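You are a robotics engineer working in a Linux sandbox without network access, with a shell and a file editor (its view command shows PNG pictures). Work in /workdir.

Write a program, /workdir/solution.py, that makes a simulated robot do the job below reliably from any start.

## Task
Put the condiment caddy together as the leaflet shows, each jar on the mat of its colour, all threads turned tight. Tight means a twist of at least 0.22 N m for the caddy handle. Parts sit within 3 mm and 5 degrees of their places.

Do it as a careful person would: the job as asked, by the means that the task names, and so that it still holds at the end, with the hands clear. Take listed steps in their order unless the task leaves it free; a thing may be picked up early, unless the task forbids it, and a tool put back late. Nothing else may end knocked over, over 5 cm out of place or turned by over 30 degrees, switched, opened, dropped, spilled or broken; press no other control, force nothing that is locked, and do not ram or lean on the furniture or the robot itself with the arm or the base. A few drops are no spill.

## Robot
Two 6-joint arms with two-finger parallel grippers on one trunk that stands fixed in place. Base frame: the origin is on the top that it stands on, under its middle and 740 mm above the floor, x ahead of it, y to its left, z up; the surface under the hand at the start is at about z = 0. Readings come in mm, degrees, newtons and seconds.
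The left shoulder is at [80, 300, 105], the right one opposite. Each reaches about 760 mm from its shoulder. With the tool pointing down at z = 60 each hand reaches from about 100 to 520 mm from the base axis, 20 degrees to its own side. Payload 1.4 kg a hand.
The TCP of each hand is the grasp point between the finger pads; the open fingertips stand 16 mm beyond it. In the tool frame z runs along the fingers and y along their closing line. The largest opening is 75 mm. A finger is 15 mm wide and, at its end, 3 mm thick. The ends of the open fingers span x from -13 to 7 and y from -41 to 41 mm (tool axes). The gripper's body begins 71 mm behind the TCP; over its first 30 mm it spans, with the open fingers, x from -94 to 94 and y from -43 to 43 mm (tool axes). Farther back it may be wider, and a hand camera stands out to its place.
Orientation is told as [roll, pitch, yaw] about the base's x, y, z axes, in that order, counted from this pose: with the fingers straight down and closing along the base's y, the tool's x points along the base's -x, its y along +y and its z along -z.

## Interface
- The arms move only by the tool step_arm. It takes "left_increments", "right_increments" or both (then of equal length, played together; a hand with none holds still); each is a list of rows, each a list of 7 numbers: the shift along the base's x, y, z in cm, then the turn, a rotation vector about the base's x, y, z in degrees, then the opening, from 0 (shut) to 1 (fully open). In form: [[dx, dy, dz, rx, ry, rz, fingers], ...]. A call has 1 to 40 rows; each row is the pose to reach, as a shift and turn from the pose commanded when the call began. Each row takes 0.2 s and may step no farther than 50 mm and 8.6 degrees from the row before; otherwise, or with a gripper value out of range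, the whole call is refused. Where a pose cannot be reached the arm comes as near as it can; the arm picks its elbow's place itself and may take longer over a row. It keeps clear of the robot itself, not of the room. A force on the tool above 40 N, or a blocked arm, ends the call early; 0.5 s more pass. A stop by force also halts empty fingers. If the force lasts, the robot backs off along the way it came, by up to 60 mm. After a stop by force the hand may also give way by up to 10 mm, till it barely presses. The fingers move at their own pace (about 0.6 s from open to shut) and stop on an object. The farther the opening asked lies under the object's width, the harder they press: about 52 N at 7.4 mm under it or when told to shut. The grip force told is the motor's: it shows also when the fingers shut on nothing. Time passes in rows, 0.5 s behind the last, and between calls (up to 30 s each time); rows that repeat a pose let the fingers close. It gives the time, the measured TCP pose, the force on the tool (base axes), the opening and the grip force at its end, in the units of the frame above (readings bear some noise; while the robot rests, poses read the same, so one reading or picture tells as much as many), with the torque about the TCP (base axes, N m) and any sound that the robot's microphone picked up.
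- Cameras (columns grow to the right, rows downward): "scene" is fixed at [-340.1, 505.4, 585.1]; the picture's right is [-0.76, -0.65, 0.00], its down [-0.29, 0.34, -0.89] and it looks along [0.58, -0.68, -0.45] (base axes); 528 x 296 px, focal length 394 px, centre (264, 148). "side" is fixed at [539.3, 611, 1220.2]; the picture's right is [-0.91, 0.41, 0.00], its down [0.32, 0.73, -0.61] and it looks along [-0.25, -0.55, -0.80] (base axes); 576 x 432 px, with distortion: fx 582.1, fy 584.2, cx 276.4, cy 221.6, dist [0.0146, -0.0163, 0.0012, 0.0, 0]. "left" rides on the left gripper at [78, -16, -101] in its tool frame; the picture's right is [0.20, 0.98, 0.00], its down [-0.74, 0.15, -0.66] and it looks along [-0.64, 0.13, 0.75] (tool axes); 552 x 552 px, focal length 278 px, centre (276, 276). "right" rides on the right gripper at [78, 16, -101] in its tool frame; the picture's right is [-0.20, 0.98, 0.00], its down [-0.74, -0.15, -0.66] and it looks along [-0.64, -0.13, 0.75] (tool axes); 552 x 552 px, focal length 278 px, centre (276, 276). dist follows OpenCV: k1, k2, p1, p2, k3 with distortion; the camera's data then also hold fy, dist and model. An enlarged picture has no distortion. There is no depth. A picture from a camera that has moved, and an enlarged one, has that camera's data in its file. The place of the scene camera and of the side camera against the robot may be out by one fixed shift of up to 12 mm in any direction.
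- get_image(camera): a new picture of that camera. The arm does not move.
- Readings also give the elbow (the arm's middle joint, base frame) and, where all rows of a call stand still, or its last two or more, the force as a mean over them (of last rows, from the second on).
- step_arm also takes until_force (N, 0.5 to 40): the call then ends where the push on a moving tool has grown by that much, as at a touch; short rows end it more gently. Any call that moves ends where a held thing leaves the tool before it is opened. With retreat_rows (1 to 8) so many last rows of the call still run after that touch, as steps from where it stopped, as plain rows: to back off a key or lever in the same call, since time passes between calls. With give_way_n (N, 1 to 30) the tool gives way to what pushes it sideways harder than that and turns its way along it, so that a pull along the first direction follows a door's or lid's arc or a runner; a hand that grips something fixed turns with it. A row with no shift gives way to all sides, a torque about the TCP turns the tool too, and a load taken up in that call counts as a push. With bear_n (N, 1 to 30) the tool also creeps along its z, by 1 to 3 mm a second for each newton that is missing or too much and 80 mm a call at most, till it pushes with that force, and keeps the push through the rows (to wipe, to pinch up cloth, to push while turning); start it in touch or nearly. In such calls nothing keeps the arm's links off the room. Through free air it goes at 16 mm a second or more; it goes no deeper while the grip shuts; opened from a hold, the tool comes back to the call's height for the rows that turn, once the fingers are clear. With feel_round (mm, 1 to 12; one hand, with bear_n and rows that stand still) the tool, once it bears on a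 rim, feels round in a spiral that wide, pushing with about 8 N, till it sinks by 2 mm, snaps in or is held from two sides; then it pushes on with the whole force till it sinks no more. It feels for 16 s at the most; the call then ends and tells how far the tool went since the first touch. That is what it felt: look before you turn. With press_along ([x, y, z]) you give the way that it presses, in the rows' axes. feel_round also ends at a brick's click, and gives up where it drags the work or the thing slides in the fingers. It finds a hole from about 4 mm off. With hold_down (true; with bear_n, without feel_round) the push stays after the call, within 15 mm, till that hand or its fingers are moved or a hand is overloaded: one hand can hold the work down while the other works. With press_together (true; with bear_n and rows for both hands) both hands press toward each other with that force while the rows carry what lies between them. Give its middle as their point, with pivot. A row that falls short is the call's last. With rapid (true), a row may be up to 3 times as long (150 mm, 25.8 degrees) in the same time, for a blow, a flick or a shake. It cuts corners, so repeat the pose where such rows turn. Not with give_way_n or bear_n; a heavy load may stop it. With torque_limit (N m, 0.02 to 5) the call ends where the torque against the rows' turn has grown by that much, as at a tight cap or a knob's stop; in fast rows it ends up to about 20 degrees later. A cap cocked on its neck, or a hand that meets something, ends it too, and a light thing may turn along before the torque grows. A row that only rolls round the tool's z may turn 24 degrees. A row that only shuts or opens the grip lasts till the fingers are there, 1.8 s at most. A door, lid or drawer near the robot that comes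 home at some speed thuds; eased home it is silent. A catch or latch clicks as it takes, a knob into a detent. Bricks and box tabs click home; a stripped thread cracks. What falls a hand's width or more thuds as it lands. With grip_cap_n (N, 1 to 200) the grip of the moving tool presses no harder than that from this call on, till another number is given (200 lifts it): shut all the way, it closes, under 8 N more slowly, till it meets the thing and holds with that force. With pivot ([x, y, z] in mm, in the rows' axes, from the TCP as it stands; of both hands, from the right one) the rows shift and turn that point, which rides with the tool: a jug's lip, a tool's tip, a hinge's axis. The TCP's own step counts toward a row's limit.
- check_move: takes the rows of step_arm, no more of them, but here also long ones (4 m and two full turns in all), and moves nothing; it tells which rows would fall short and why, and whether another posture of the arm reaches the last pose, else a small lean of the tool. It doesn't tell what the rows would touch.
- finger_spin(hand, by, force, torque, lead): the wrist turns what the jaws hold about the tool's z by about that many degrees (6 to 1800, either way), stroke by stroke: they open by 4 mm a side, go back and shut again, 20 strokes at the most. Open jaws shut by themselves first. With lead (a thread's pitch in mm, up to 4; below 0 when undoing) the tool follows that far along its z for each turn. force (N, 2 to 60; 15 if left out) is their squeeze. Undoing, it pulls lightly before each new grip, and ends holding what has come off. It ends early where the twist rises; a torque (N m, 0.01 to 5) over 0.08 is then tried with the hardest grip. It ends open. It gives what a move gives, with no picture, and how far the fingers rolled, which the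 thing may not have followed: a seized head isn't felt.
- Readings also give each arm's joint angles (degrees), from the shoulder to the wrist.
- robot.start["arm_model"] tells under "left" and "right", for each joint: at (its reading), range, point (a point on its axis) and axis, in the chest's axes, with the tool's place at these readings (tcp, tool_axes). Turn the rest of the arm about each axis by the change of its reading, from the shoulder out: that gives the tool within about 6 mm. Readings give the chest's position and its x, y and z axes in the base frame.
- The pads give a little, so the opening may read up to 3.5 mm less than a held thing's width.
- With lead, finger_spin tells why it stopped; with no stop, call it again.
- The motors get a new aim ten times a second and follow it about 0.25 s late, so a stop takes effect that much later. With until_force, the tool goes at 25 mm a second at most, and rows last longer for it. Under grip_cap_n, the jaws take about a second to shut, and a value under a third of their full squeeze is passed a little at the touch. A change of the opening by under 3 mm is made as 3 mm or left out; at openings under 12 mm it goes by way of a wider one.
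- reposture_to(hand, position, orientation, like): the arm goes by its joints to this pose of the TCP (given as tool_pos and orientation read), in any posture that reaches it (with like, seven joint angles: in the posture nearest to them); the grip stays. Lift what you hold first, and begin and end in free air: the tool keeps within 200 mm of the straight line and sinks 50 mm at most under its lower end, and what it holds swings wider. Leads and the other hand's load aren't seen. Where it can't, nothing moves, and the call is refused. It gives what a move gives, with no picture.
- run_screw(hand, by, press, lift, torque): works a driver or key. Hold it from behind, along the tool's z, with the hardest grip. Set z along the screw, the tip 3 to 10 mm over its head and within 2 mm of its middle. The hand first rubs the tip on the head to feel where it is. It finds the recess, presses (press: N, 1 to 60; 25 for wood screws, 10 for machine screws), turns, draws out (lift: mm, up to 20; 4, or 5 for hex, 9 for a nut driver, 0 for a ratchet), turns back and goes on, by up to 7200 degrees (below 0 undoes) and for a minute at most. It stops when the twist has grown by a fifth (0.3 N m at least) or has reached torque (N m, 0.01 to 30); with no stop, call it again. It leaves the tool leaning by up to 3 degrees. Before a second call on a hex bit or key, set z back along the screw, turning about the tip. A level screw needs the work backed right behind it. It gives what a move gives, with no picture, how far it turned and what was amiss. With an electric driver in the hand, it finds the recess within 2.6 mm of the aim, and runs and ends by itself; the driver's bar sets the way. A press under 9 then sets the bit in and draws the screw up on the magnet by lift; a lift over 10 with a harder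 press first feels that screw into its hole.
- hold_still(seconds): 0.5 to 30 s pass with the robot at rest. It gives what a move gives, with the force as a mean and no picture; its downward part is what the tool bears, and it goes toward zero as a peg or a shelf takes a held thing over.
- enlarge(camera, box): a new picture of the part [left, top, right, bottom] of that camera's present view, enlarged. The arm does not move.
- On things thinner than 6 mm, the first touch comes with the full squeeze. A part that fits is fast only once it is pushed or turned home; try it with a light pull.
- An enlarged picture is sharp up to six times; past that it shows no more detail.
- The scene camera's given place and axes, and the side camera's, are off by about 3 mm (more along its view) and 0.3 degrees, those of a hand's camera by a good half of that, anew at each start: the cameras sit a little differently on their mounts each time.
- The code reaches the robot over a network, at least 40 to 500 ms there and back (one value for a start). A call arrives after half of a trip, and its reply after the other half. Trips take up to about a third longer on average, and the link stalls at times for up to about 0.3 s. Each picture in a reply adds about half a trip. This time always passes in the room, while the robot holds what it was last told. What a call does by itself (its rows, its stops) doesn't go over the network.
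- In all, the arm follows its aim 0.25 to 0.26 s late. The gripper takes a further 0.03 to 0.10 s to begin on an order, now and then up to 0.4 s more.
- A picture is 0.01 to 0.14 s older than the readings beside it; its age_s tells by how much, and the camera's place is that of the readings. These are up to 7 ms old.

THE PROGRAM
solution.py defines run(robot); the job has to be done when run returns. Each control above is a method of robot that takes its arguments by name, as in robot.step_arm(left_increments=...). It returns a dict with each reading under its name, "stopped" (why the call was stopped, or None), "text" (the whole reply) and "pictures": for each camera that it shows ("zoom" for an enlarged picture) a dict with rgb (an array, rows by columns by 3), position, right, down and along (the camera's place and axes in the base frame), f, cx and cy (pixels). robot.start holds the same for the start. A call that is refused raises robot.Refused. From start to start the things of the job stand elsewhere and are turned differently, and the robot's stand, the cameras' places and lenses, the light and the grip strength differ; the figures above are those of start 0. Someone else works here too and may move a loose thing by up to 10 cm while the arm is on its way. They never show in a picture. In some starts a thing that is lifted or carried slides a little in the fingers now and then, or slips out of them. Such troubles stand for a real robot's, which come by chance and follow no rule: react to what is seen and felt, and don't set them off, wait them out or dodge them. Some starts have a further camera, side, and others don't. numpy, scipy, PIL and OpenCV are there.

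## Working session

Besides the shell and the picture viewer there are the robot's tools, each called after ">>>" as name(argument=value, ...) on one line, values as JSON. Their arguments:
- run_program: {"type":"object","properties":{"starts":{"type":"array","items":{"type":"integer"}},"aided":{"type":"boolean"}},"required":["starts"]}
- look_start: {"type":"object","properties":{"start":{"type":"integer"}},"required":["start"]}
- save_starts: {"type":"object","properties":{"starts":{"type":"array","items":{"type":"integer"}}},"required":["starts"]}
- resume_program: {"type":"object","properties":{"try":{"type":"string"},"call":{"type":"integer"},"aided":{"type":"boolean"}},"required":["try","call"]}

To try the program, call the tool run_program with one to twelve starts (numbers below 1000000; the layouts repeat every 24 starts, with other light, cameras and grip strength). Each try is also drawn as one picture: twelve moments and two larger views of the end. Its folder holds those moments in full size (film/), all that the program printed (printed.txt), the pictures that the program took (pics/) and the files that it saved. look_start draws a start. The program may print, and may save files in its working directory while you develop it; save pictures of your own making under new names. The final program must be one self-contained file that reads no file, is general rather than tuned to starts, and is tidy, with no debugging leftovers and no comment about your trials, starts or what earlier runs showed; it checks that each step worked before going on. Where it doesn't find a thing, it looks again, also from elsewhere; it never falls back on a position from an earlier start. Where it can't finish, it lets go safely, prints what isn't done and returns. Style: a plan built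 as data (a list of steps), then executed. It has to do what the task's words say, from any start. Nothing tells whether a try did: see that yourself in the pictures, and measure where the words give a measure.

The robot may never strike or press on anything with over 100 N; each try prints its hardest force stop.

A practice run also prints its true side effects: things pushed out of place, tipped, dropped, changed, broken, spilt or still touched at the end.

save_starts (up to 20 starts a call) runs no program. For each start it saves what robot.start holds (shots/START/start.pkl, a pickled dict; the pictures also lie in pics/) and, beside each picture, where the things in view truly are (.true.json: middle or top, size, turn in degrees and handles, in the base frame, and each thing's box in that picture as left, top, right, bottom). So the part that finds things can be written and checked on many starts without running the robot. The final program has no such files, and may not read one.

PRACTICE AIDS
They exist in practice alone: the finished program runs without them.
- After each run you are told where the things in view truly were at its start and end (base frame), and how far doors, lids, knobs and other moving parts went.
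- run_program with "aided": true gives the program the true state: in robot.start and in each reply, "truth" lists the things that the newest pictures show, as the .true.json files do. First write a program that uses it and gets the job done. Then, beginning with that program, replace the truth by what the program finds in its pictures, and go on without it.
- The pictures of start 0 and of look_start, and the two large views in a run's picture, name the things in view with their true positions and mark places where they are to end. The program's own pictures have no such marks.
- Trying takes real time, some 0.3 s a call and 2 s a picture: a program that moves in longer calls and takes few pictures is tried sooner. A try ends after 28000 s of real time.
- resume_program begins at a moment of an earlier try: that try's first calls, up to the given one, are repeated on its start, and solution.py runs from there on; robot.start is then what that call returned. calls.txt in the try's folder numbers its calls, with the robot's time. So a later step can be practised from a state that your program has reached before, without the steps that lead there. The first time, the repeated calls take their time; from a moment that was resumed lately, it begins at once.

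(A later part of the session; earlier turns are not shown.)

View /workdir/pics/m1.png

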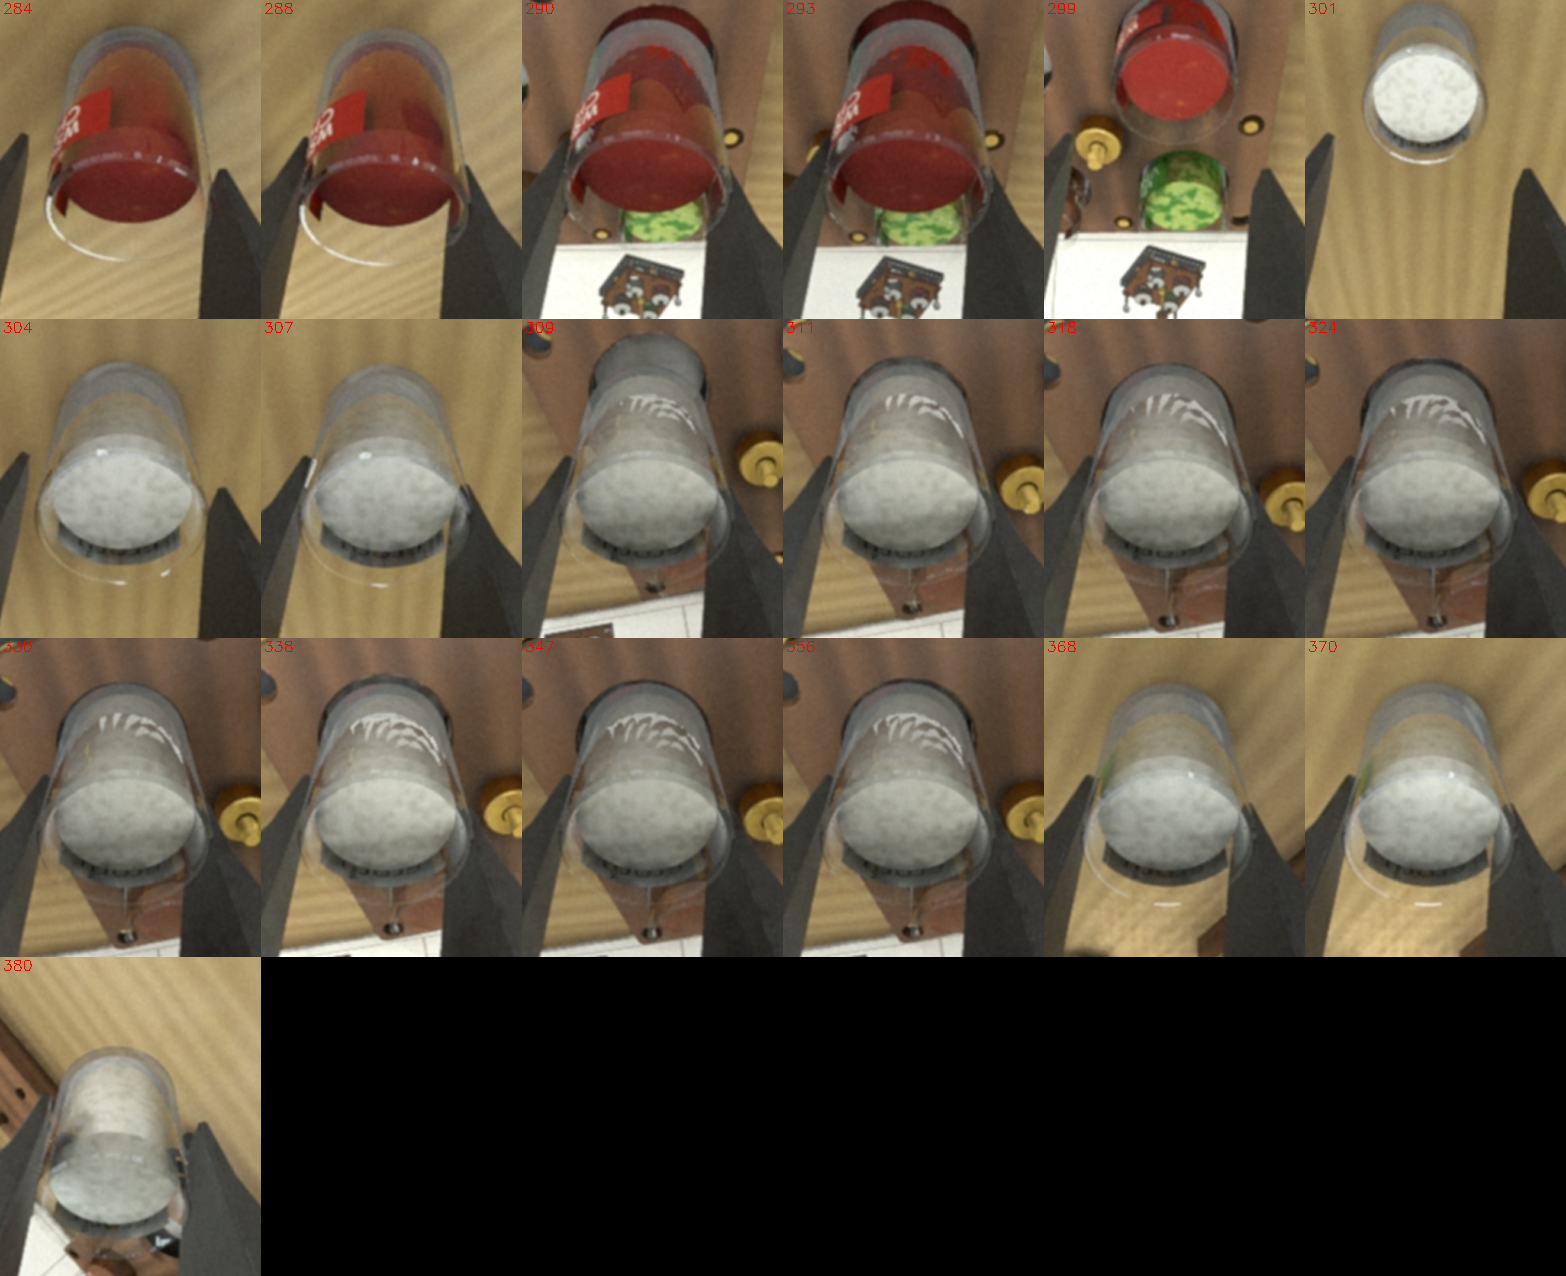

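```bash
cd /workdir && wc -l src/* && cat build.sh && cat src/a_geometry* src/b_things*
```

```text
  192 src/a_geometry.py
  184 src/b_things.py
  293 src/c_vision.py
  147 src/d_arm.py
  185 src/e_survey.py
  316 src/f_planning.py
  286 src/g_bench.py
  384 src/h_job.py
 1987 total
#!/bin/bash
cd /workdir; cat src/*.py > solution.py; if [ -n "$1" ]; then cat dev/rec.py "$@" >> solution.py; fi; python3 -m py_compile solution.py
"""Assemble the condiment caddy as its leaflet shows.

The hand cameras survey the table, both arms are calibrated on the caddy's base, and then PLAN is
carried out step by step.  Every part is located by fitting its edges in a picture: before it is
taken, while it is held and after it has been put down.  Units are mm, degrees and newtons.
"""
import collections
import contextlib
import functools
import itertools
import math
from dataclasses import dataclass, replace

import cv2
import numpy as np
from scipy import fft
from scipy.optimize import least_squares
from scipy.spatial import ConvexHull

# ---------------------------------------------------------------- poses (4 x 4 matrices)

X, Y, Z = np.eye(3)
FINGERS_DOWN = np.diag([-1.0, 1.0, -1.0, 1.0])


class Trouble(Exception):
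    """An action did not work out."""


def shift(x, y=None, z=None):
    x, y, z = x if y is None else (x, y, z)
    return np.array([[1.0, 0, 0, x], [0, 1.0, 0, y], [0, 0, 1.0, z], [0, 0, 0, 1.0]])


def turn(axis, degrees=1.0):
    """A turn about an axis, by so many degrees times the axis' length."""
    x, y, z = axis.tolist()
    length = math.hypot(x, y, z) or 1e-12
    x, y, z, angle = x / length, y / length, z / length, math.radians(degrees * length)
    c, s, v = math.cos(angle), math.sin(angle), 1 - math.cos(angle)
    return np.array([[c + x * x * v, x * y * v - z * s, x * z * v + y * s, 0.0],
                     [x * y * v + z * s, c + y * y * v, y * z * v - x * s, 0.0],
                     [x * z * v - y * s, y * z * v + x * s, c + z * z * v, 0.0], [0.0, 0.0, 0.0, 1.0]])


def nudge(six):
    """The pose that a shift and a rotation vector describe."""
    T = turn(six[3:])
    T[:3, 3] = six[:3]
    return T


def rotation_vector(R):
    axis = np.array([R[2, 1] - R[1, 2], R[0, 2] - R[2, 0], R[1, 0] - R[0, 1]]) / 2
    sine = np.linalg.norm(axis)
    return axis * math.degrees(math.atan2(sine, (R.trace() - 1) / 2)) / max(sine, 1e-12)


def as_six(T):
    return np.concatenate([T[:3, 3], rotation_vector(T[:3, :3])])


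def inverse(T):
    return np.linalg.inv(T)


def carried(T, points):
    return np.asarray(points, float) @ T[:3, :3].T + T[:3, 3]


def step_between(A, B):
    """Shift and rotation vector, in the base's axes, that lead from pose A to pose B."""
    return np.concatenate([B[:3, 3] - A[:3, 3], rotation_vector(B[:3, :3] @ A[:3, :3].T)])


def stepped(T, six):
    """The pose that a shift and a turn about its own origin, both in the base's axes, make of T."""
    result = turn(six[3:]) @ T
    result[:3, 3] = T[:3, 3] + six[:3]
    return result


def line(A, B, count):
    """Poses on the straight way from A (left out) to B."""
    six = step_between(A, B)
    return [stepped(A, six * k / count) for k in range(1, count + 1)]


def raised(T, height):
    return shift(0, 0, height) @ T


def swung(T, centre, degrees):
    """A pose turned about the upright axis through a point."""
    return shift(centre) @ turn(Z, degrees) @ shift(-centre) @ T


def standing(x, y, z=0.0, yaw=0.0):
    return shift(x, y, z) @ turn(Z, yaw)


def tool_pose(point, yaw, tilt):
    """Tool at a point, its camera looking toward yaw, its fingers tilted forward from straight down."""
    return shift(point) @ turn(Z, yaw) @ turn(Y, -tilt) @ FINGERS_DOWN


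def heading(vector):
    return math.degrees(math.atan2(vector[1], vector[0]))


def lean(T):
    return math.degrees(math.acos(np.clip(T[2, 2], -1, 1)))


def wrapped(angle, period=360):
    return (angle + period / 2) % period - period / 2


def apart(A, B):
    """Level distance between two poses."""
    return math.hypot(*(A[:2, 3] - B[:2, 3]))


def unit(vectors):
    return vectors / np.maximum(np.linalg.norm(vectors, axis=-1, keepdims=True), 1e-9)


# ---------------------------------------------------------------- the arms' build

SIDES = {"left": 1, "right": -1}
SHOULDER_OUT, UPPER_ARM, FOREARM, ELBOW_ZERO, WRIST = 20.0, 264.0, 252.2, 13.76, 73.94
WRIST_TO_TCP = np.array([44.0, 0.0, 166.4])
JOINT_LOW = np.array([-140.0, -70.0, 25.0, -88.0, -88.0, -118.0])
JOINT_HIGH = np.array([140.0, 110.0, 170.0, 88.0, 88.0, 118.0])
FULL_OPENING = 75.0
HOME = np.array([0.0, 25.0, 76.0, 80.0, 0.0, 0.0])


def arm_root(side):
    return np.array([60.0, 300.0 * side, 105.2])


def slack(q):
    """How far the joints are from the ends of their ranges."""
    return np.minimum(q - JOINT_LOW, JOINT_HIGH - q).min()


def forward(side, q):
    """Tool pose for the joints: swing, shoulder, elbow, wrist pitch, wrist yaw, roll."""
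    upper, fore, wrist = np.radians([q[1], q[1] + q[2] - ELBOW_ZERO, q[1] + q[2] + q[3]])
    out = SHOULDER_OUT + UPPER_ARM * math.sin(upper) + FOREARM * math.sin(fore) + WRIST * math.sin(wrist)
    up = UPPER_ARM * math.cos(upper) + FOREARM * math.cos(fore) + WRIST * math.cos(wrist)
    return (shift(arm_root(side)) @ turn(Z, q[0]) @ shift(out, 0, up) @ turn(Y, math.degrees(wrist))
            @ turn(X, q[4]) @ turn(Z, q[5]) @ shift(WRIST_TO_TCP))


def backward(side, T):
    """Joints for a tool pose, or None where the arm is too short."""
    centre = T[:3, 3] - T[:3, :3] @ WRIST_TO_TCP - arm_root(side)
    swing = heading(centre)
    R = turn(Z, -swing)[:3, :3] @ T[:3, :3]
    pitch = math.atan2(R[0, 2], R[2, 2])
    out = math.hypot(centre[0], centre[1]) - SHOULDER_OUT - WRIST * math.sin(pitch)
    up = centre[2] - WRIST * math.cos(pitch)
    cosine = (out ** 2 + up ** 2 - UPPER_ARM ** 2 - FOREARM ** 2) / (2 * UPPER_ARM * FOREARM)
    if abs(cosine) > 1:
        return None
    bend = math.acos(cosine)
    shoulder = math.atan2(out, up) - math.atan2(FOREARM * math.sin(bend), UPPER_ARM + FOREARM * cosine)
    q = np.degrees([0, shoulder, bend, pitch - shoulder - bend, -math.asin(R[1, 2]), math.atan2(R[1, 0], R[1, 1])])
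    return wrapped(q + [swing, 0, ELBOW_ZERO, -ELBOW_ZERO, 0, 0])


# An arm's errors: joint zeros (6), sag per N m (3), shift (3) and tilt (2) of its foot, seat of its camera (6).
ERROR_MEAN = np.r_[0, 0.2, -0.15, 0, 0, 0, 0.04, 0.04, 0.2, 0, 0, -4, 0, -0.6, np.zeros(6)]
ERROR_SPREAD = np.r_[0.5, 0.35, 0.3, 3, 2.5, 3, 0.01, 0.04, 0.07, 15, 10, 5, 0.2, 0.35, 1.2, 1.2, 1.2, 0.15, 0.15, 0.15]


def joint_errors(errors, q):
    """How far the joints truly are from their readings: by their zeros, and by the torque of the arm's weight."""
    wrist = 1.3 * math.sin(math.radians(q[1] + q[2] + q[3]))
    elbow = wrist + 4.8 * math.sin(math.radians(q[1] + q[2] - ELBOW_ZERO))
    shoulder = elbow + 8.1 * math.sin(math.radians(q[1]))
    return errors[:6] + [0, errors[6] * shoulder, errors[7] * elbow, errors[8] * wrist, 0, 0]


def foot_error(side, errors):
    return shift(arm_root(side)) @ nudge(np.r_[errors[9:14], 0]) @ shift(-arm_root(side))


def true_tool(side, errors, q):
    return foot_error(side, errors) @ forward(side, q + joint_errors(errors, q))


# ---------------------------------------------------------------- what the things look like

TABLE, STONE, WOOD, BRASS = (152, 126, 82), (107, 109, 102), (138, 102, 72), (155, 122, 56)
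GOLD, DARK, WHITE, STEEL, GLASS = (190, 166, 98), (42, 33, 24), (220, 218, 207), (130, 127, 120), (120, 112, 100)
WALNUT = (98, 64, 42)
MATS = {"green": ((-44, 44), (104, 174, 72)), "brown": ((44, 44), (155, 103, 62)),
        "red": ((-44, -44), (196, 68, 54)), "white": ((44, -44), WHITE)}
CONTENTS = {"green": (144, 164, 84), "brown": (128, 84, 58), "red": (165, 64, 51), "white": (220, 217, 200)}
SHINING_SAUCE = (156, 120, 106)
SIDE_SOCKETS = [(82, 0), (0, 82), (0, -82), (-82, 0)]
CORNER_SOCKETS = [(82, 82), (82, -82), (-82, 82), (-82, -82)]
RACK_HOLES = [shift(-90 + 42 * k, y, 8) for y in (24, -24) for k in range(4)]
BASE_TOP, ROD_TOP, PLATE_SEAT, PLATE_TOP, RACK_TOP = 22.0, 83.0, 48.0, 7.0, 28.0
PILLAR_LENGTH, BOWL_DEPTH = 44, 5.5


class Solid:
    """A convex piece of a thing.  Without a colour it is an obstacle that pictures do not show."""

    def __init__(self, corners, colour=None, bores=()):
        self.corners, self.colour, self.bores = np.array(corners, float), colour, bores
        self.planes = np.unique(ConvexHull(self.corners).equations.round(5), axis=0)
        self.middle = (self.corners.min(0) + self.corners.max(0)) / 2
        self.half = self.corners.max(0) - self.middle
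        self.flat = self.half[2] < 0.5
        self.radius = np.linalg.norm(self.corners - self.middle, axis=1).max()

    def distance(self, points):
        return (points @ self.planes[:, :3].T + self.planes[:, 3]).max(-1)

    def hit(self, eye, rays):
        """How far each ray from the eye goes before it meets the piece."""
        depth = np.full(len(rays), np.inf)
        offset = self.middle - eye
        near = np.flatnonzero(offset @ offset - (rays @ offset) ** 2 < self.radius ** 2)
        rays = rays[near]
        speed = rays @ self.planes[:, :3].T + 1e-12
        reach = -(self.planes[:, :3] @ eye + self.planes[:, 3]) / speed
        enter = np.where(speed < 0, reach, 0).max(1)
        leave = np.where(speed > 0, reach, 1e5).min(1)
        met = enter < leave
        for x, y, radius in self.bores:
            ends = eye[:2] + rays[:, :2] * np.array([enter, leave])[..., None]
            met &= np.linalg.norm(ends - (x, y), axis=-1).max(0) > radius
        depth[near[met]] = enter[met]
        return depth


def shaded(colour):
    return tuple(int(0.7 * part) for part in colour)


def circle(radius, z, at=(0, 0), count=32):
    angles = np.arange(count) * 2 * math.pi / count
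    return np.c_[at[0] + radius * np.cos(angles), at[1] + radius * np.sin(angles), np.full(count, z)]


def lathe(colour, *profile, at=(0, 0)):
    """A round piece, given by (radius, height) pairs."""
    return Solid(np.concatenate([circle(radius, z, at) for radius, z in profile]), colour)


def spot(colour, radius, z, at):
    return lathe(colour, (radius, z - 0.1), (radius, z), at=at)


def block(colour, xs, ys, zs, bores=()):
    return Solid(list(itertools.product(xs, ys, zs)), colour, bores)


def capsule(start, end, radius):
    ball = radius * 1.1 * unit(np.array([p for p in itertools.product((-1, 0, 1), repeat=3) if any(p)]))
    return Solid(np.r_[ball + start, ball + end])


ROUND = 15


def turned(span, step, rest=np.eye(4)):
    return [turn(Z, yaw) @ rest for yaw in range(0, span, step)]


def fallen(middle, height, angle=90.0):
    """The pose of a thing that has toppled by an angle, with a point of its axis at a height over the origin."""
    return shift(0, 0, height) @ turn(Y, angle) @ shift(0, 0, -middle)


@dataclass(eq=False)
class Kind:
    """A sort of thing."""
    name: str
    solids: list
    rests: dict         # the poses in which it can rest on the table, by the height at which they show best
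    grip: float = 0.0   # how far down on it the fingertips reach
    width: float = 0.0  # how wide it is there
    spin: int = ROUND   # a turn by this angle about its axis changes nothing
    faces: tuple = (0,)  # the yaws from which it sits well in the fingers
    faint: float = 0.3  # a close picture that fits no better than this does not show it
    sure: float = 0.4   # with more evidence than this it is certainly there
    waists: tuple = ()  # where along its axis it can be gripped when it lies, and its width there; the best first
    on_side: list = None  # its pieces when it lies, if it looks different then


UPRIGHT = [np.eye(4)]
BASE = Kind("base", [
    block(STONE, (-100, 100), (-100, 100), (0, BASE_TOP)),
    *[spot(colour, 29.1, BASE_TOP + 0.3, at) for at, colour in MATS.values()],
    *[spot(GOLD, 9.6, BASE_TOP + 0.2, at) for at in SIDE_SOCKETS + CORNER_SOCKETS],
    *[spot(DARK, 6.45, BASE_TOP + 0.3, at) for at in SIDE_SOCKETS + CORNER_SOCKETS],
    lathe(BRASS, (4, BASE_TOP), (4, ROD_TOP))], {BASE_TOP: turned(360, 10)}, spin=360, faint=0.5)
PLATE = Kind("ring plate", [
    block(WOOD, (-94.3, 94.3), (-94.3, 94.3), (0, PLATE_TOP),
          [(*at, 27.45) for at, _ in MATS.values()] + [(*at, 6.5) for at in SIDE_SOCKETS + CORNER_SOCKETS]),
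    lathe(GOLD, (11.5, PLATE_TOP), (11.5, 23))], {PLATE_TOP: turned(90, 6)}, 9, 23, 90, (0, 22.5, 45, 67.5), 0.4, 0.5)
RACK = Kind("rack", [
    block(WOOD, (-112, 112), (-42, 42), (0, RACK_TOP)), spot(DARK, 13, RACK_TOP + 0.1, (88, 0)),
    *[spot(DARK, 7, RACK_TOP + 0.1, hole[:2, 3]) for hole in RACK_HOLES]], {RACK_TOP: turned(360, 6)}, spin=360)
LEAFLET = Kind("leaflet", [Solid([(x, y, z) for y in (-210, 210) for x, z in ((-100, 0), (0, 280), (100, 0))], WHITE)],
               {0: turned(78, 6, turn(Z, -36))}, spin=180)
PILLAR = Kind("pillar", [
    lathe(BRASS, (3.5, 0), (5, 2.5), (5, 9)), lathe(BRASS, (9, 9), (9, 35)),
    lathe(BRASS, (5, 35), (5, 41.5), (3.5, 44))],
    {20: UPRIGHT, 10: turned(180, 15, fallen(22, 9))}, 15, 18, faint=0.58, sure=0.58, waists=((27, 18), (32, 18)))
LID = Kind("lid", [
    lathe(None, (18, 0), (26.5, 6.5), (26.5, 8.7)), lathe(WHITE, (26.5, 8.7), (8, 14)),
    lathe(WOOD, (6, 14), (8, 17), (8, 28), (6, 30))],
    {12: UPRIGHT, 19: turned(360, 30, fallen(8.7, 19, 134))}, 16, 16, faint=0.45, sure=0.52, waists=((7.5, 53),))
JARS = {name: Kind(name + " jar",
                   [lathe(GLASS, (26.2, 0.7), (26.2, 22)), lathe(shaded(colour), (23.3, 22), (23.3, 53.9)),
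                    spot(colour, 23.3, 54, (0, 0)), lathe(None, (26, 0), (26, 70))],
                   {50: UPRIGHT, 30: turned(360, 15, fallen(35, 26))}, 43, 52, waists=((55, 52), (35, 52), (15, 52)),
                   on_side=[lathe(colour, (23.3, 4), (23.3, 54)), lathe(None, (26, 0), (26, 70))])
        for name, colour in CONTENTS.items()}
HANDLE = Kind("handle", [
    lathe(BRASS, (11.5, 0), (11.5, 18), (6, 26)), lathe(BRASS, (6, 26), (6, 88)),
    lathe(WOOD, (14, 88), (17, 91), (17, 111), (14, 114))],
    {14: turned(360, 10, fallen(57, 14.9, 86.6)), 110: UPRIGHT}, 88, 34, waists=((100, 34), (57, 12), (10, 23)))
SPOON = Kind("spoon", [
    lathe(WALNUT, (3.5, 0), (5, 2), (5, 83), (3.5, 85)),
    Solid([(10.8 * x, y, 105 + 15.5 * z) for size, y in ((1, -1), (0.85, 2), (0.5, 4.5))
           for x, z, _ in circle(size, 0, count=20)], STEEL)],
    {5: turned(360, 10, fallen(60, 5) @ turn(Z, 90))}, 88, 22, 360, (90, 270), waists=((68, 10), (40, 10), (12, 10)))
TRUNK = Kind("trunk", [lathe(None, (52, 0), (50, 110)), capsule((0, 0, 100), (-100, 0, 700), 30),
                       *[block(None, (24, 100), (y - 102, y + 102), (0, 12)) for y in (-300, 300)]], {})
FOOT = Kind("arm's foot", [lathe(None, (48, -105), (48, 35))], {})


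@dataclass(eq=False)
class Thing:
    kind: Kind
    pose: np.ndarray

    def pieces(self):
        solids = self.kind.on_side if self.kind.on_side and not self.upright() else self.kind.solids
        return [(self.pose, solid) for solid in solids]

    def corners(self):
        return carried(self.pose, np.concatenate([solid.corners for solid in self.kind.solids]))

    def middle(self):
        return (self.corners().min(0) + self.corners().max(0)) / 2

    def underside(self):
        return self.corners()[:, 2].min()

    def upright(self):
        return lean(self.pose) < 45


FEET = {side: Thing(FOOT, shift(arm_root(side))) for side in SIDES.values()}
BODY = [Thing(TRUNK, np.eye(4)), *FEET.values()]


@functools.lru_cache(None)
def hand_solids(width, side):
    """Fingers, palm, wrist and camera, in the tool's frame."""
    section = [(16, -5, 7, 3), (-9, -25, 7, 10), (-35, -45, 8, 17), (-54, -95, 7, 23)]
    fingers = [Solid([(x, sign * (width / 2 + y), z) for z, back, front, thick in pair
                      for x in (back, front) for y in (0, thick)])
               for sign in (-1, 1) for pair in zip(section, section[1:])]
    return (*fingers, block(None, (-92, 0), (-44, 44), (-86, -58)), lathe(None, (30, -170), (30, -86), at=(-44, 0)),
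            block(None, (64, 100), (-16 * side - 16, -16 * side + 16), (-130, -98)))
```

```bash
cd /workdir && cat src/d_arm* src/e_survey*
```

```text
# ---------------------------------------------------------------- one arm with its camera

FRICTION_LAG = np.array([0.2, 0.2, 0.26, 0.26, 0.14, 0.14])
GENTLE, BEARING = 12.0, 5.0
SHORT, STICKING = 3.5, 8.0
EMPTY = 2.5


class Arm:
    """Poses that go in and out are true ones; joints are as the motors read them."""

    def __init__(self, robot, name):
        self.robot, self.name, self.side = robot, name, SIDES[name]
        self.errors = ERROR_MEAN.copy()
        self.drag = np.zeros(6)
        self.load = None
        self.hold = np.eye(4)
        self.failures = []
        self.read(robot.start)
        self.opening = self.width

    def read(self, reply):
        roll, pitch, yaw = reply[self.name + "_orientation"]
        self.reading = (shift(reply[self.name + "_tool_pos"]) @ turn(Z, yaw) @ turn(Y, pitch) @ turn(X, roll)
                        @ FINGERS_DOWN)
        q = backward(self.side, self.reading)
        self.q = self.q if q is None else q
        self.width = reply[self.name + "_grip_width"]
        self.force = np.array(reply[self.name + "_contact_force"])
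        self.fell_short = "out of reach" in reply["text"]
        if self.load:
            self.load.pose = self.tool @ self.hold

    def tool_at(self, q):
        return true_tool(self.side, self.errors, q)

    @property
    def tool(self):
        return self.tool_at(self.q)

    def solve(self, T, margin=1.0):
        """Joints that bring the tool to a pose, or None if they are not within their ranges."""
        q = backward(self.side, inverse(foot_error(self.side, self.errors)) @ T)
        if q is None:
            return None
        q = q - joint_errors(self.errors, q)
        return q if slack(q) > margin else None

    def solve_leaning(self, T, most=30, margin=2.0):
        """Like solve, but the fingers may lean away from the arm's foot, which lets the hand go higher."""
        away = heading(T[:3, 3] - T[:3, :3] @ WRIST_TO_TCP - arm_root(self.side))
        leaning = np.r_[0, 0, 0, -turn(Z, away)[:3, 1]]
        for extra in range(0, most + 1, 2):
            q = self.solve(stepped(T, extra * leaning), margin)
            if q is not None:
                return q
        return None

    def play(self, joints, openings=None, **options):
        """Run through postures, one a row.  Returns whether a stop that was asked for has ended that early."""
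        openings = [self.opening] * len(joints) if openings is None else openings
        origin, drag, aims = self.reading, self.drag, []
        for before, q in zip([self.q, *joints], joints):
            drag = np.clip(drag + 0.7 * (q - before), -FRICTION_LAG, FRICTION_LAG)
            aims.append(q + drag - self.drag)
        self.drag = drag
        for first in range(0, len(joints), 40):
            poses = [forward(self.side, q) for q in aims[first:first + 40]]
            rows = [[*(step_between(origin, T) * [0.1, 0.1, 0.1, 1, 1, 1]).tolist(), float(opening) / FULL_OPENING]
                    for T, opening in zip(poses, openings[first:])]
            try:
                reply = self.robot.step_arm(**{self.name + "_increments": rows}, **options)
            except self.robot.Refused as refusal:
                raise Trouble(f"the {self.name} arm refused a move: {refusal}")
            self.read(reply)
            self.opening = rows[-1][6] * FULL_OPENING
            if reply["stopped"] and options:
                return True
            if reply["stopped"]:
                raise Trouble(f"the {self.name} arm was stopped: {reply['stopped']}")
            if self.fell_short:
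                break
            origin = poses[-1]
        return False

    def sweep(self, postures, pace=40.0, **options):
        """Go through postures, easing in and out, at up to pace mm a row."""
        way = np.array([self.q, *postures])
        fine = np.concatenate([way[:1]] + [np.linspace(a, b, 9)[1:] for a, b in zip(way, way[1:])])
        poses = [forward(self.side, q) for q in fine]
        steps = np.array([step_between(A, B) for A, B in zip(poses, poses[1:])])
        rows = np.maximum(np.linalg.norm(steps[:, :3], axis=1) / pace, np.linalg.norm(steps[:, 3:], axis=1) / 7.5)
        rows = np.r_[0, np.cumsum(rows + 1e-6)]
        k = np.arange(1, math.ceil(rows[-1]) + 3)
        marks = np.cumsum(np.minimum(np.minimum(k, k[::-1]), 3))
        marks = marks * rows[-1] / marks[-1]
        return self.play(np.array([np.interp(marks, rows, joint) for joint in fine.T]).T, **options)

    def through(self, poses):
        """The postures for some poses, leaning a little where there is no other way."""
        postures = [self.solve_leaning(T, 8, 0.3) for T in poses]
        if any(q is None for q in postures):
            raise Trouble(f"the {self.name} arm cannot reach a pose on its way")
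        return postures

    def slide(self, goal, pace=12.0, **options):
        return self.sweep(self.through(line(self.tool, goal, 4)), pace, **options)

    def held_down(self):
        """Try the thing in the hand with a light pull."""
        height = self.tool[2, 3]
        self.slide(raised(self.tool, 12), 4)
        return self.tool[2, 3] < height + 3

    def glide(self, poses):
        """Go through those of some poses that can be reached, leaning where need be."""
        postures = [q for q in map(self.solve_leaning, poses) if q is not None]
        if postures:
            self.sweep(postures, 15)

    def rise(self, height):
        self.glide([raised(self.tool, part) for part in np.linspace(0, height, 5)[1:]])

    def lower(self, goal, press=0.0):
        """Go down to a pose, and aim `press` below it.  Returns how far short of the pose the tool stays."""
        for _ in range(2):
            touched = self.slide(raised(goal, -press), 5, until_force=GENTLE)
            short = self.tool[2, 3] - goal[2, 3]
            if touched or self.force[2] > BEARING or not SHORT < short < STICKING:
                break
        return short

    def settle(self, goal, within=0.7):
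        """Correct what the joints' friction leaves over."""
        for _ in range(4):
            if np.linalg.norm(step_between(self.tool, goal)[:3] * [1, 1, 0.4]) < within:
                return
            self.play(self.through([goal]) * 2)

    def grip(self, opening):
        self.play([self.q] * 2, [min(opening, FULL_OPENING)] * 2)
        self.drag = self.drag / 2

    def look(self):
        return View(self, self.robot.get_image(camera=self.name)["pictures"][self.name])


# ---------------------------------------------------------------- calibration

def base_in(view, guess=None):
    """The base as a single picture shows it, or None.  Without a guess the whole picture is searched."""
    for pose in itertools.islice(sightings([view], BASE, BASE_TOP, [], least=0.42), 1) if guess is None else [guess]:
        result = fit([view], Thing(BASE, pose), (), ANYHOW, (12, 8, 5, 3, 2), pose @ shift(0, 0, BASE_TOP))
        if result.quality > 0.6 and view.outline(Thing(BASE, result.pose)).share > 0.35:
            return result
    return None


def calibrate(arms, records):
    """Choose the arms' errors so that all pictures put the base in one place, and return that place.

    A record is a view, the base's top as its camera sees it, and the weights of that measurement.
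    """
    count = len(ERROR_MEAN)

    def errors_of(arm, values):
        return ERROR_MEAN + ERROR_SPREAD * values[count * arms.index(arm):][:count]

    def misses(values):
        top = inverse(standing(*values[-3:-1], BASE_TOP, values[-1]))
        seen = [weights @ as_six(top @ view.camera_with(errors_of(view.arm, values)) @ relative)
                for view, relative, weights in records]
        at_home = [step_between(forward(arm.side, HOME), true_tool(arm.side, errors_of(arm, values), HOME))[:3] / 4
                   for arm in arms]
        return np.r_[values[:-3], np.ravel(at_home), np.ravel([six / (1 + six @ six / 30) ** 0.25 for six in seen])]

    first = records[0][0].camera @ records[0][1]
    so_far = np.ravel([(arm.errors - ERROR_MEAN) / ERROR_SPREAD for arm in arms])
    values = least_squares(misses, np.r_[so_far, first[:2, 3], heading(first[:, 0])], method="lm", ftol=1e-5).x
    for arm in arms:
        arm.errors = errors_of(arm, values)
    return standing(*values[-3:-1], 0, values[-1])


def base_record(view, result):
    scatter = np.linalg.inv(result.information) / 9 + np.diag([0.4, 0.4, 0.4, 0.1, 0.1, 0.1]) ** 2
    return (view, inverse(view.camera) @ result.pose @ shift(0, 0, BASE_TOP),
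            np.linalg.inv(np.linalg.cholesky(scatter)))


# ---------------------------------------------------------------- finding the parts

POSSIBLE = 0.25
SCATTER = np.r_[np.zeros((1, 6)), np.random.default_rng(0).normal(size=(1200, 6)) * [12, 12, 10, 14, 14, 14]]


def best_views(views, thing, others, count):
    """The pictures that show a thing best."""
    corners = thing.corners()[::3]
    worth = [view.shows(corners).mean() ** 2 / np.linalg.norm(view.local(corners.mean(0))) for view in views]
    ranked = [views[k] for k in np.argsort(worth)[::-1][:count + 2] if worth[k] > 0]
    return [view for view in ranked if len(view.outline(thing, others).points) >= 12][:count]


def in_hole(thing):
    return thing.kind is SPOON and lean(thing.pose) < 12


def leeway(thing):
    """By about how much a thing at rest may differ from the pose that it is thought to have."""
    return np.array([1, 1, 0.3, 1.5, 1.5, 0.3]) if in_hole(thing) else ON_TABLE


def overlapping(thing, others):
    """Whether a thing would be where another one is; sockets, holes and the hollow leaflet do not count."""
    def inside(a, b):
        points = np.concatenate([(solid.corners * 0.8 + solid.middle * 0.2)[::3] for solid in a.kind.solids]
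                                + [[solid.middle for solid in a.kind.solids]])
        points = carried(inverse(b.pose) @ a.pose, points)
        return any(solid.distance(points).min() < -0.5 for solid in b.kind.solids)

    def lodged(a):
        return in_hole(a) or a.upright() and a.pose[2, 3] > 6

    return any(inside(thing, other) or inside(other, thing) for other in others
               if other.kind is thing.kind or not (lodged(thing) or lodged(other) or other.kind is LEAFLET))


def plausible(thing, others, gap=5):
    """Whether a thing could rest there, but for a gap: on the table or on something, and inside nothing."""
    if thing.underside() < -gap or overlapping(thing, others):
        return False
    points = carried(thing.pose, skin_of(tuple(thing.kind.solids)))
    supports = [each for each in others if each.kind is not LEAFLET]
    return thing.underside() < gap or Obstacles(supports).distance(points) < gap


def resting(thing, others, slopes):
    """A thing as it could roughly rest there, in a list; a lying one may take the first of some slopes that suits."""
    middle, across = shift(thing.middle()), unit(np.cross(Z, thing.pose[:3, 2]))
    trials = (Thing(thing.kind, middle @ turn(across, slope) @ inverse(middle) @ thing.pose)
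              for slope in ([0] if thing.upright() else slopes))
    return list(itertools.islice((each for each in trials if plausible(each, others, 13)), 1))


def homed_in(views, thing, others):
    """The best pose round a thing's, however it leans and points, picked from ever closer scatters of poses."""
    angles = (0,) if thing.upright() else range(0, 360, 45 if thing.kind is LID else 180)
    trials = [Thing(thing.kind, swung(thing.pose, thing.middle(), angle)) for angle in angles]
    for size, reach in ((1, 3.5), (0.7, 3), (0.4, 2.5), (0.2, 2)):
        scans = [scan(views, each, others, shift(each.middle()), size * SCATTER, reach) for each in trials]
        trials = [Thing(thing.kind, max(scans, key=lambda pair: pair[0])[1])]
    return fit(views, trials[0], others, ASKEW, frame=shift(trials[0].middle())).pose


def evidence(views, thing, others):
    """How clearly pictures show a thing, from 0 to 0.8.

    Each of its materials has to show, and what is hidden counts against it.
    """
    colours = [GLASS if thing.kind in JARS.values() else solid.colour for _, solid in thing.pieces() if solid.colour]
    shown, expected = collections.Counter(), collections.Counter()
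    for view in views:
        seen = Thing(thing.kind, fit([view], thing, others, np.minimum(leeway(thing), 1.5), (3, 2)).pose)
        outline = view.outline(seen, others)
        for owner in view.outline(seen).owners:
            expected[colours[owner]] += 0.25
        if len(outline.points):
            edges, clearness = view.edges(outline, seen.pose, 2)
            near = np.linalg.norm(edges - view.pixels(carried(seen.pose, outline.points)), axis=1) < 1.6
            for owner, mark in zip(outline.owners, clearness * near):
                shown[colours[owner]] += mark
                expected[colours[owner]] += 1
    shares = [(shown[colour] + 0.5) / (count + 2) for colour, count in expected.items()]
    return float(np.prod(shares) ** (1 / len(shares))) if shares else 0.0


def rightly_filled(views, jar):
    """Whether more of a jar's contents shows its own colour than another jar's or the table's.

    The sauce's surface may mirror the light; of a lying jar only the darker half counts, for its glass glints.
    """
    heights = (40, 52) if jar.upright() else (15, 29, 43)
    points = carried(jar.pose, np.concatenate([circle(16, z, count=12) for z in heights]))
    seen = np.concatenate([sample(view.tone, view.pixels(points)[None])[0] for view in views])
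    seen = seen if jar.upright() else seen[seen[:, 0] <= np.median(seen[:, 0])]
    names, colours = zip(*CONTENTS.items(), ("none", TABLE), *[("brown", SHINING_SAUCE)] * jar.upright())
    votes = collections.Counter(names[k] for k in np.linalg.norm(seen[:, None] - tone(colours), axis=2).argmin(1))
    return JARS.get(max(votes, key=votes.get)) is jar.kind


def mouth_first(views, jar):
    """A lying jar's contents look the same from both ends; its mouth is where the empty glass glints."""
    def glint(pose):
        glass = carried(pose, np.concatenate([circle(25, z, count=48) for z in range(60, 72, 2)]))
        marks = []
        for view in views:
            eye, sparkle = view.camera[:3, 3], cv2.Laplacian(view.tone[..., 0], cv2.CV_32F)
            free = view.shows(glass) & (trace(jar.pieces()[:1], eye, unit(glass - eye))[0] < 0)
            marks += list(np.abs(sample(sparkle, view.pixels(glass)[None]))[0, free])
        return np.mean(marks or [0])

    return max(jar.pose, jar.pose @ shift(0, 0, 58) @ turn(X, 180), key=glint)


def examined(views, guess, others, askew):
    """A mark for a guess, and the thing as it fits the pictures: in the guessed attitude or, if askew, in any."""
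    kind, views = guess.kind, best_views(views, guess, others, 5)
    jar, best = kind in JARS.values(), (0.0, guess)
    if not views or jar and not rightly_filled(views, guess):
        return best
    poses = [fit(views, guess, others, leeway(guess), (40, 20, 10, 5, 3) if kind is LEAFLET else (6, 4, 3, 2)).pose]
    if askew and in_hole(guess):
        poses += [fit(views, Thing(kind, guess.pose @ T), others, SPUN, (6, 4, 3, 2)).pose for T in turned(360, 30)]
    elif askew and len(views) > 1 and not jar:
        poses.append(homed_in(views, guess, others))
    for thing in (Thing(kind, pose) for pose in poses):
        weight = len(views) / (len(views) + 0.3)
        if jar and not thing.upright():
            thing.pose, weight = mouth_first(views, thing), 0.85 * weight
        if plausible(thing, others) and (not jar or rightly_filled(views, thing)):
            mark = weight * evidence(views, thing, others)
            best = (mark, thing) if mark > best[0] * 1.1 else best
    return best


def candidates(views, guesses, known, askew=False):
    """The things that some guesses lead to, best first, each with its mark."""
    marked = [examined(views, guess, known, askew) for guess in guesses if not overlapping(guess, known)]
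    return sorted((pair for pair in marked if pair[0] > POSSIBLE), key=lambda pair: -pair[0])
```

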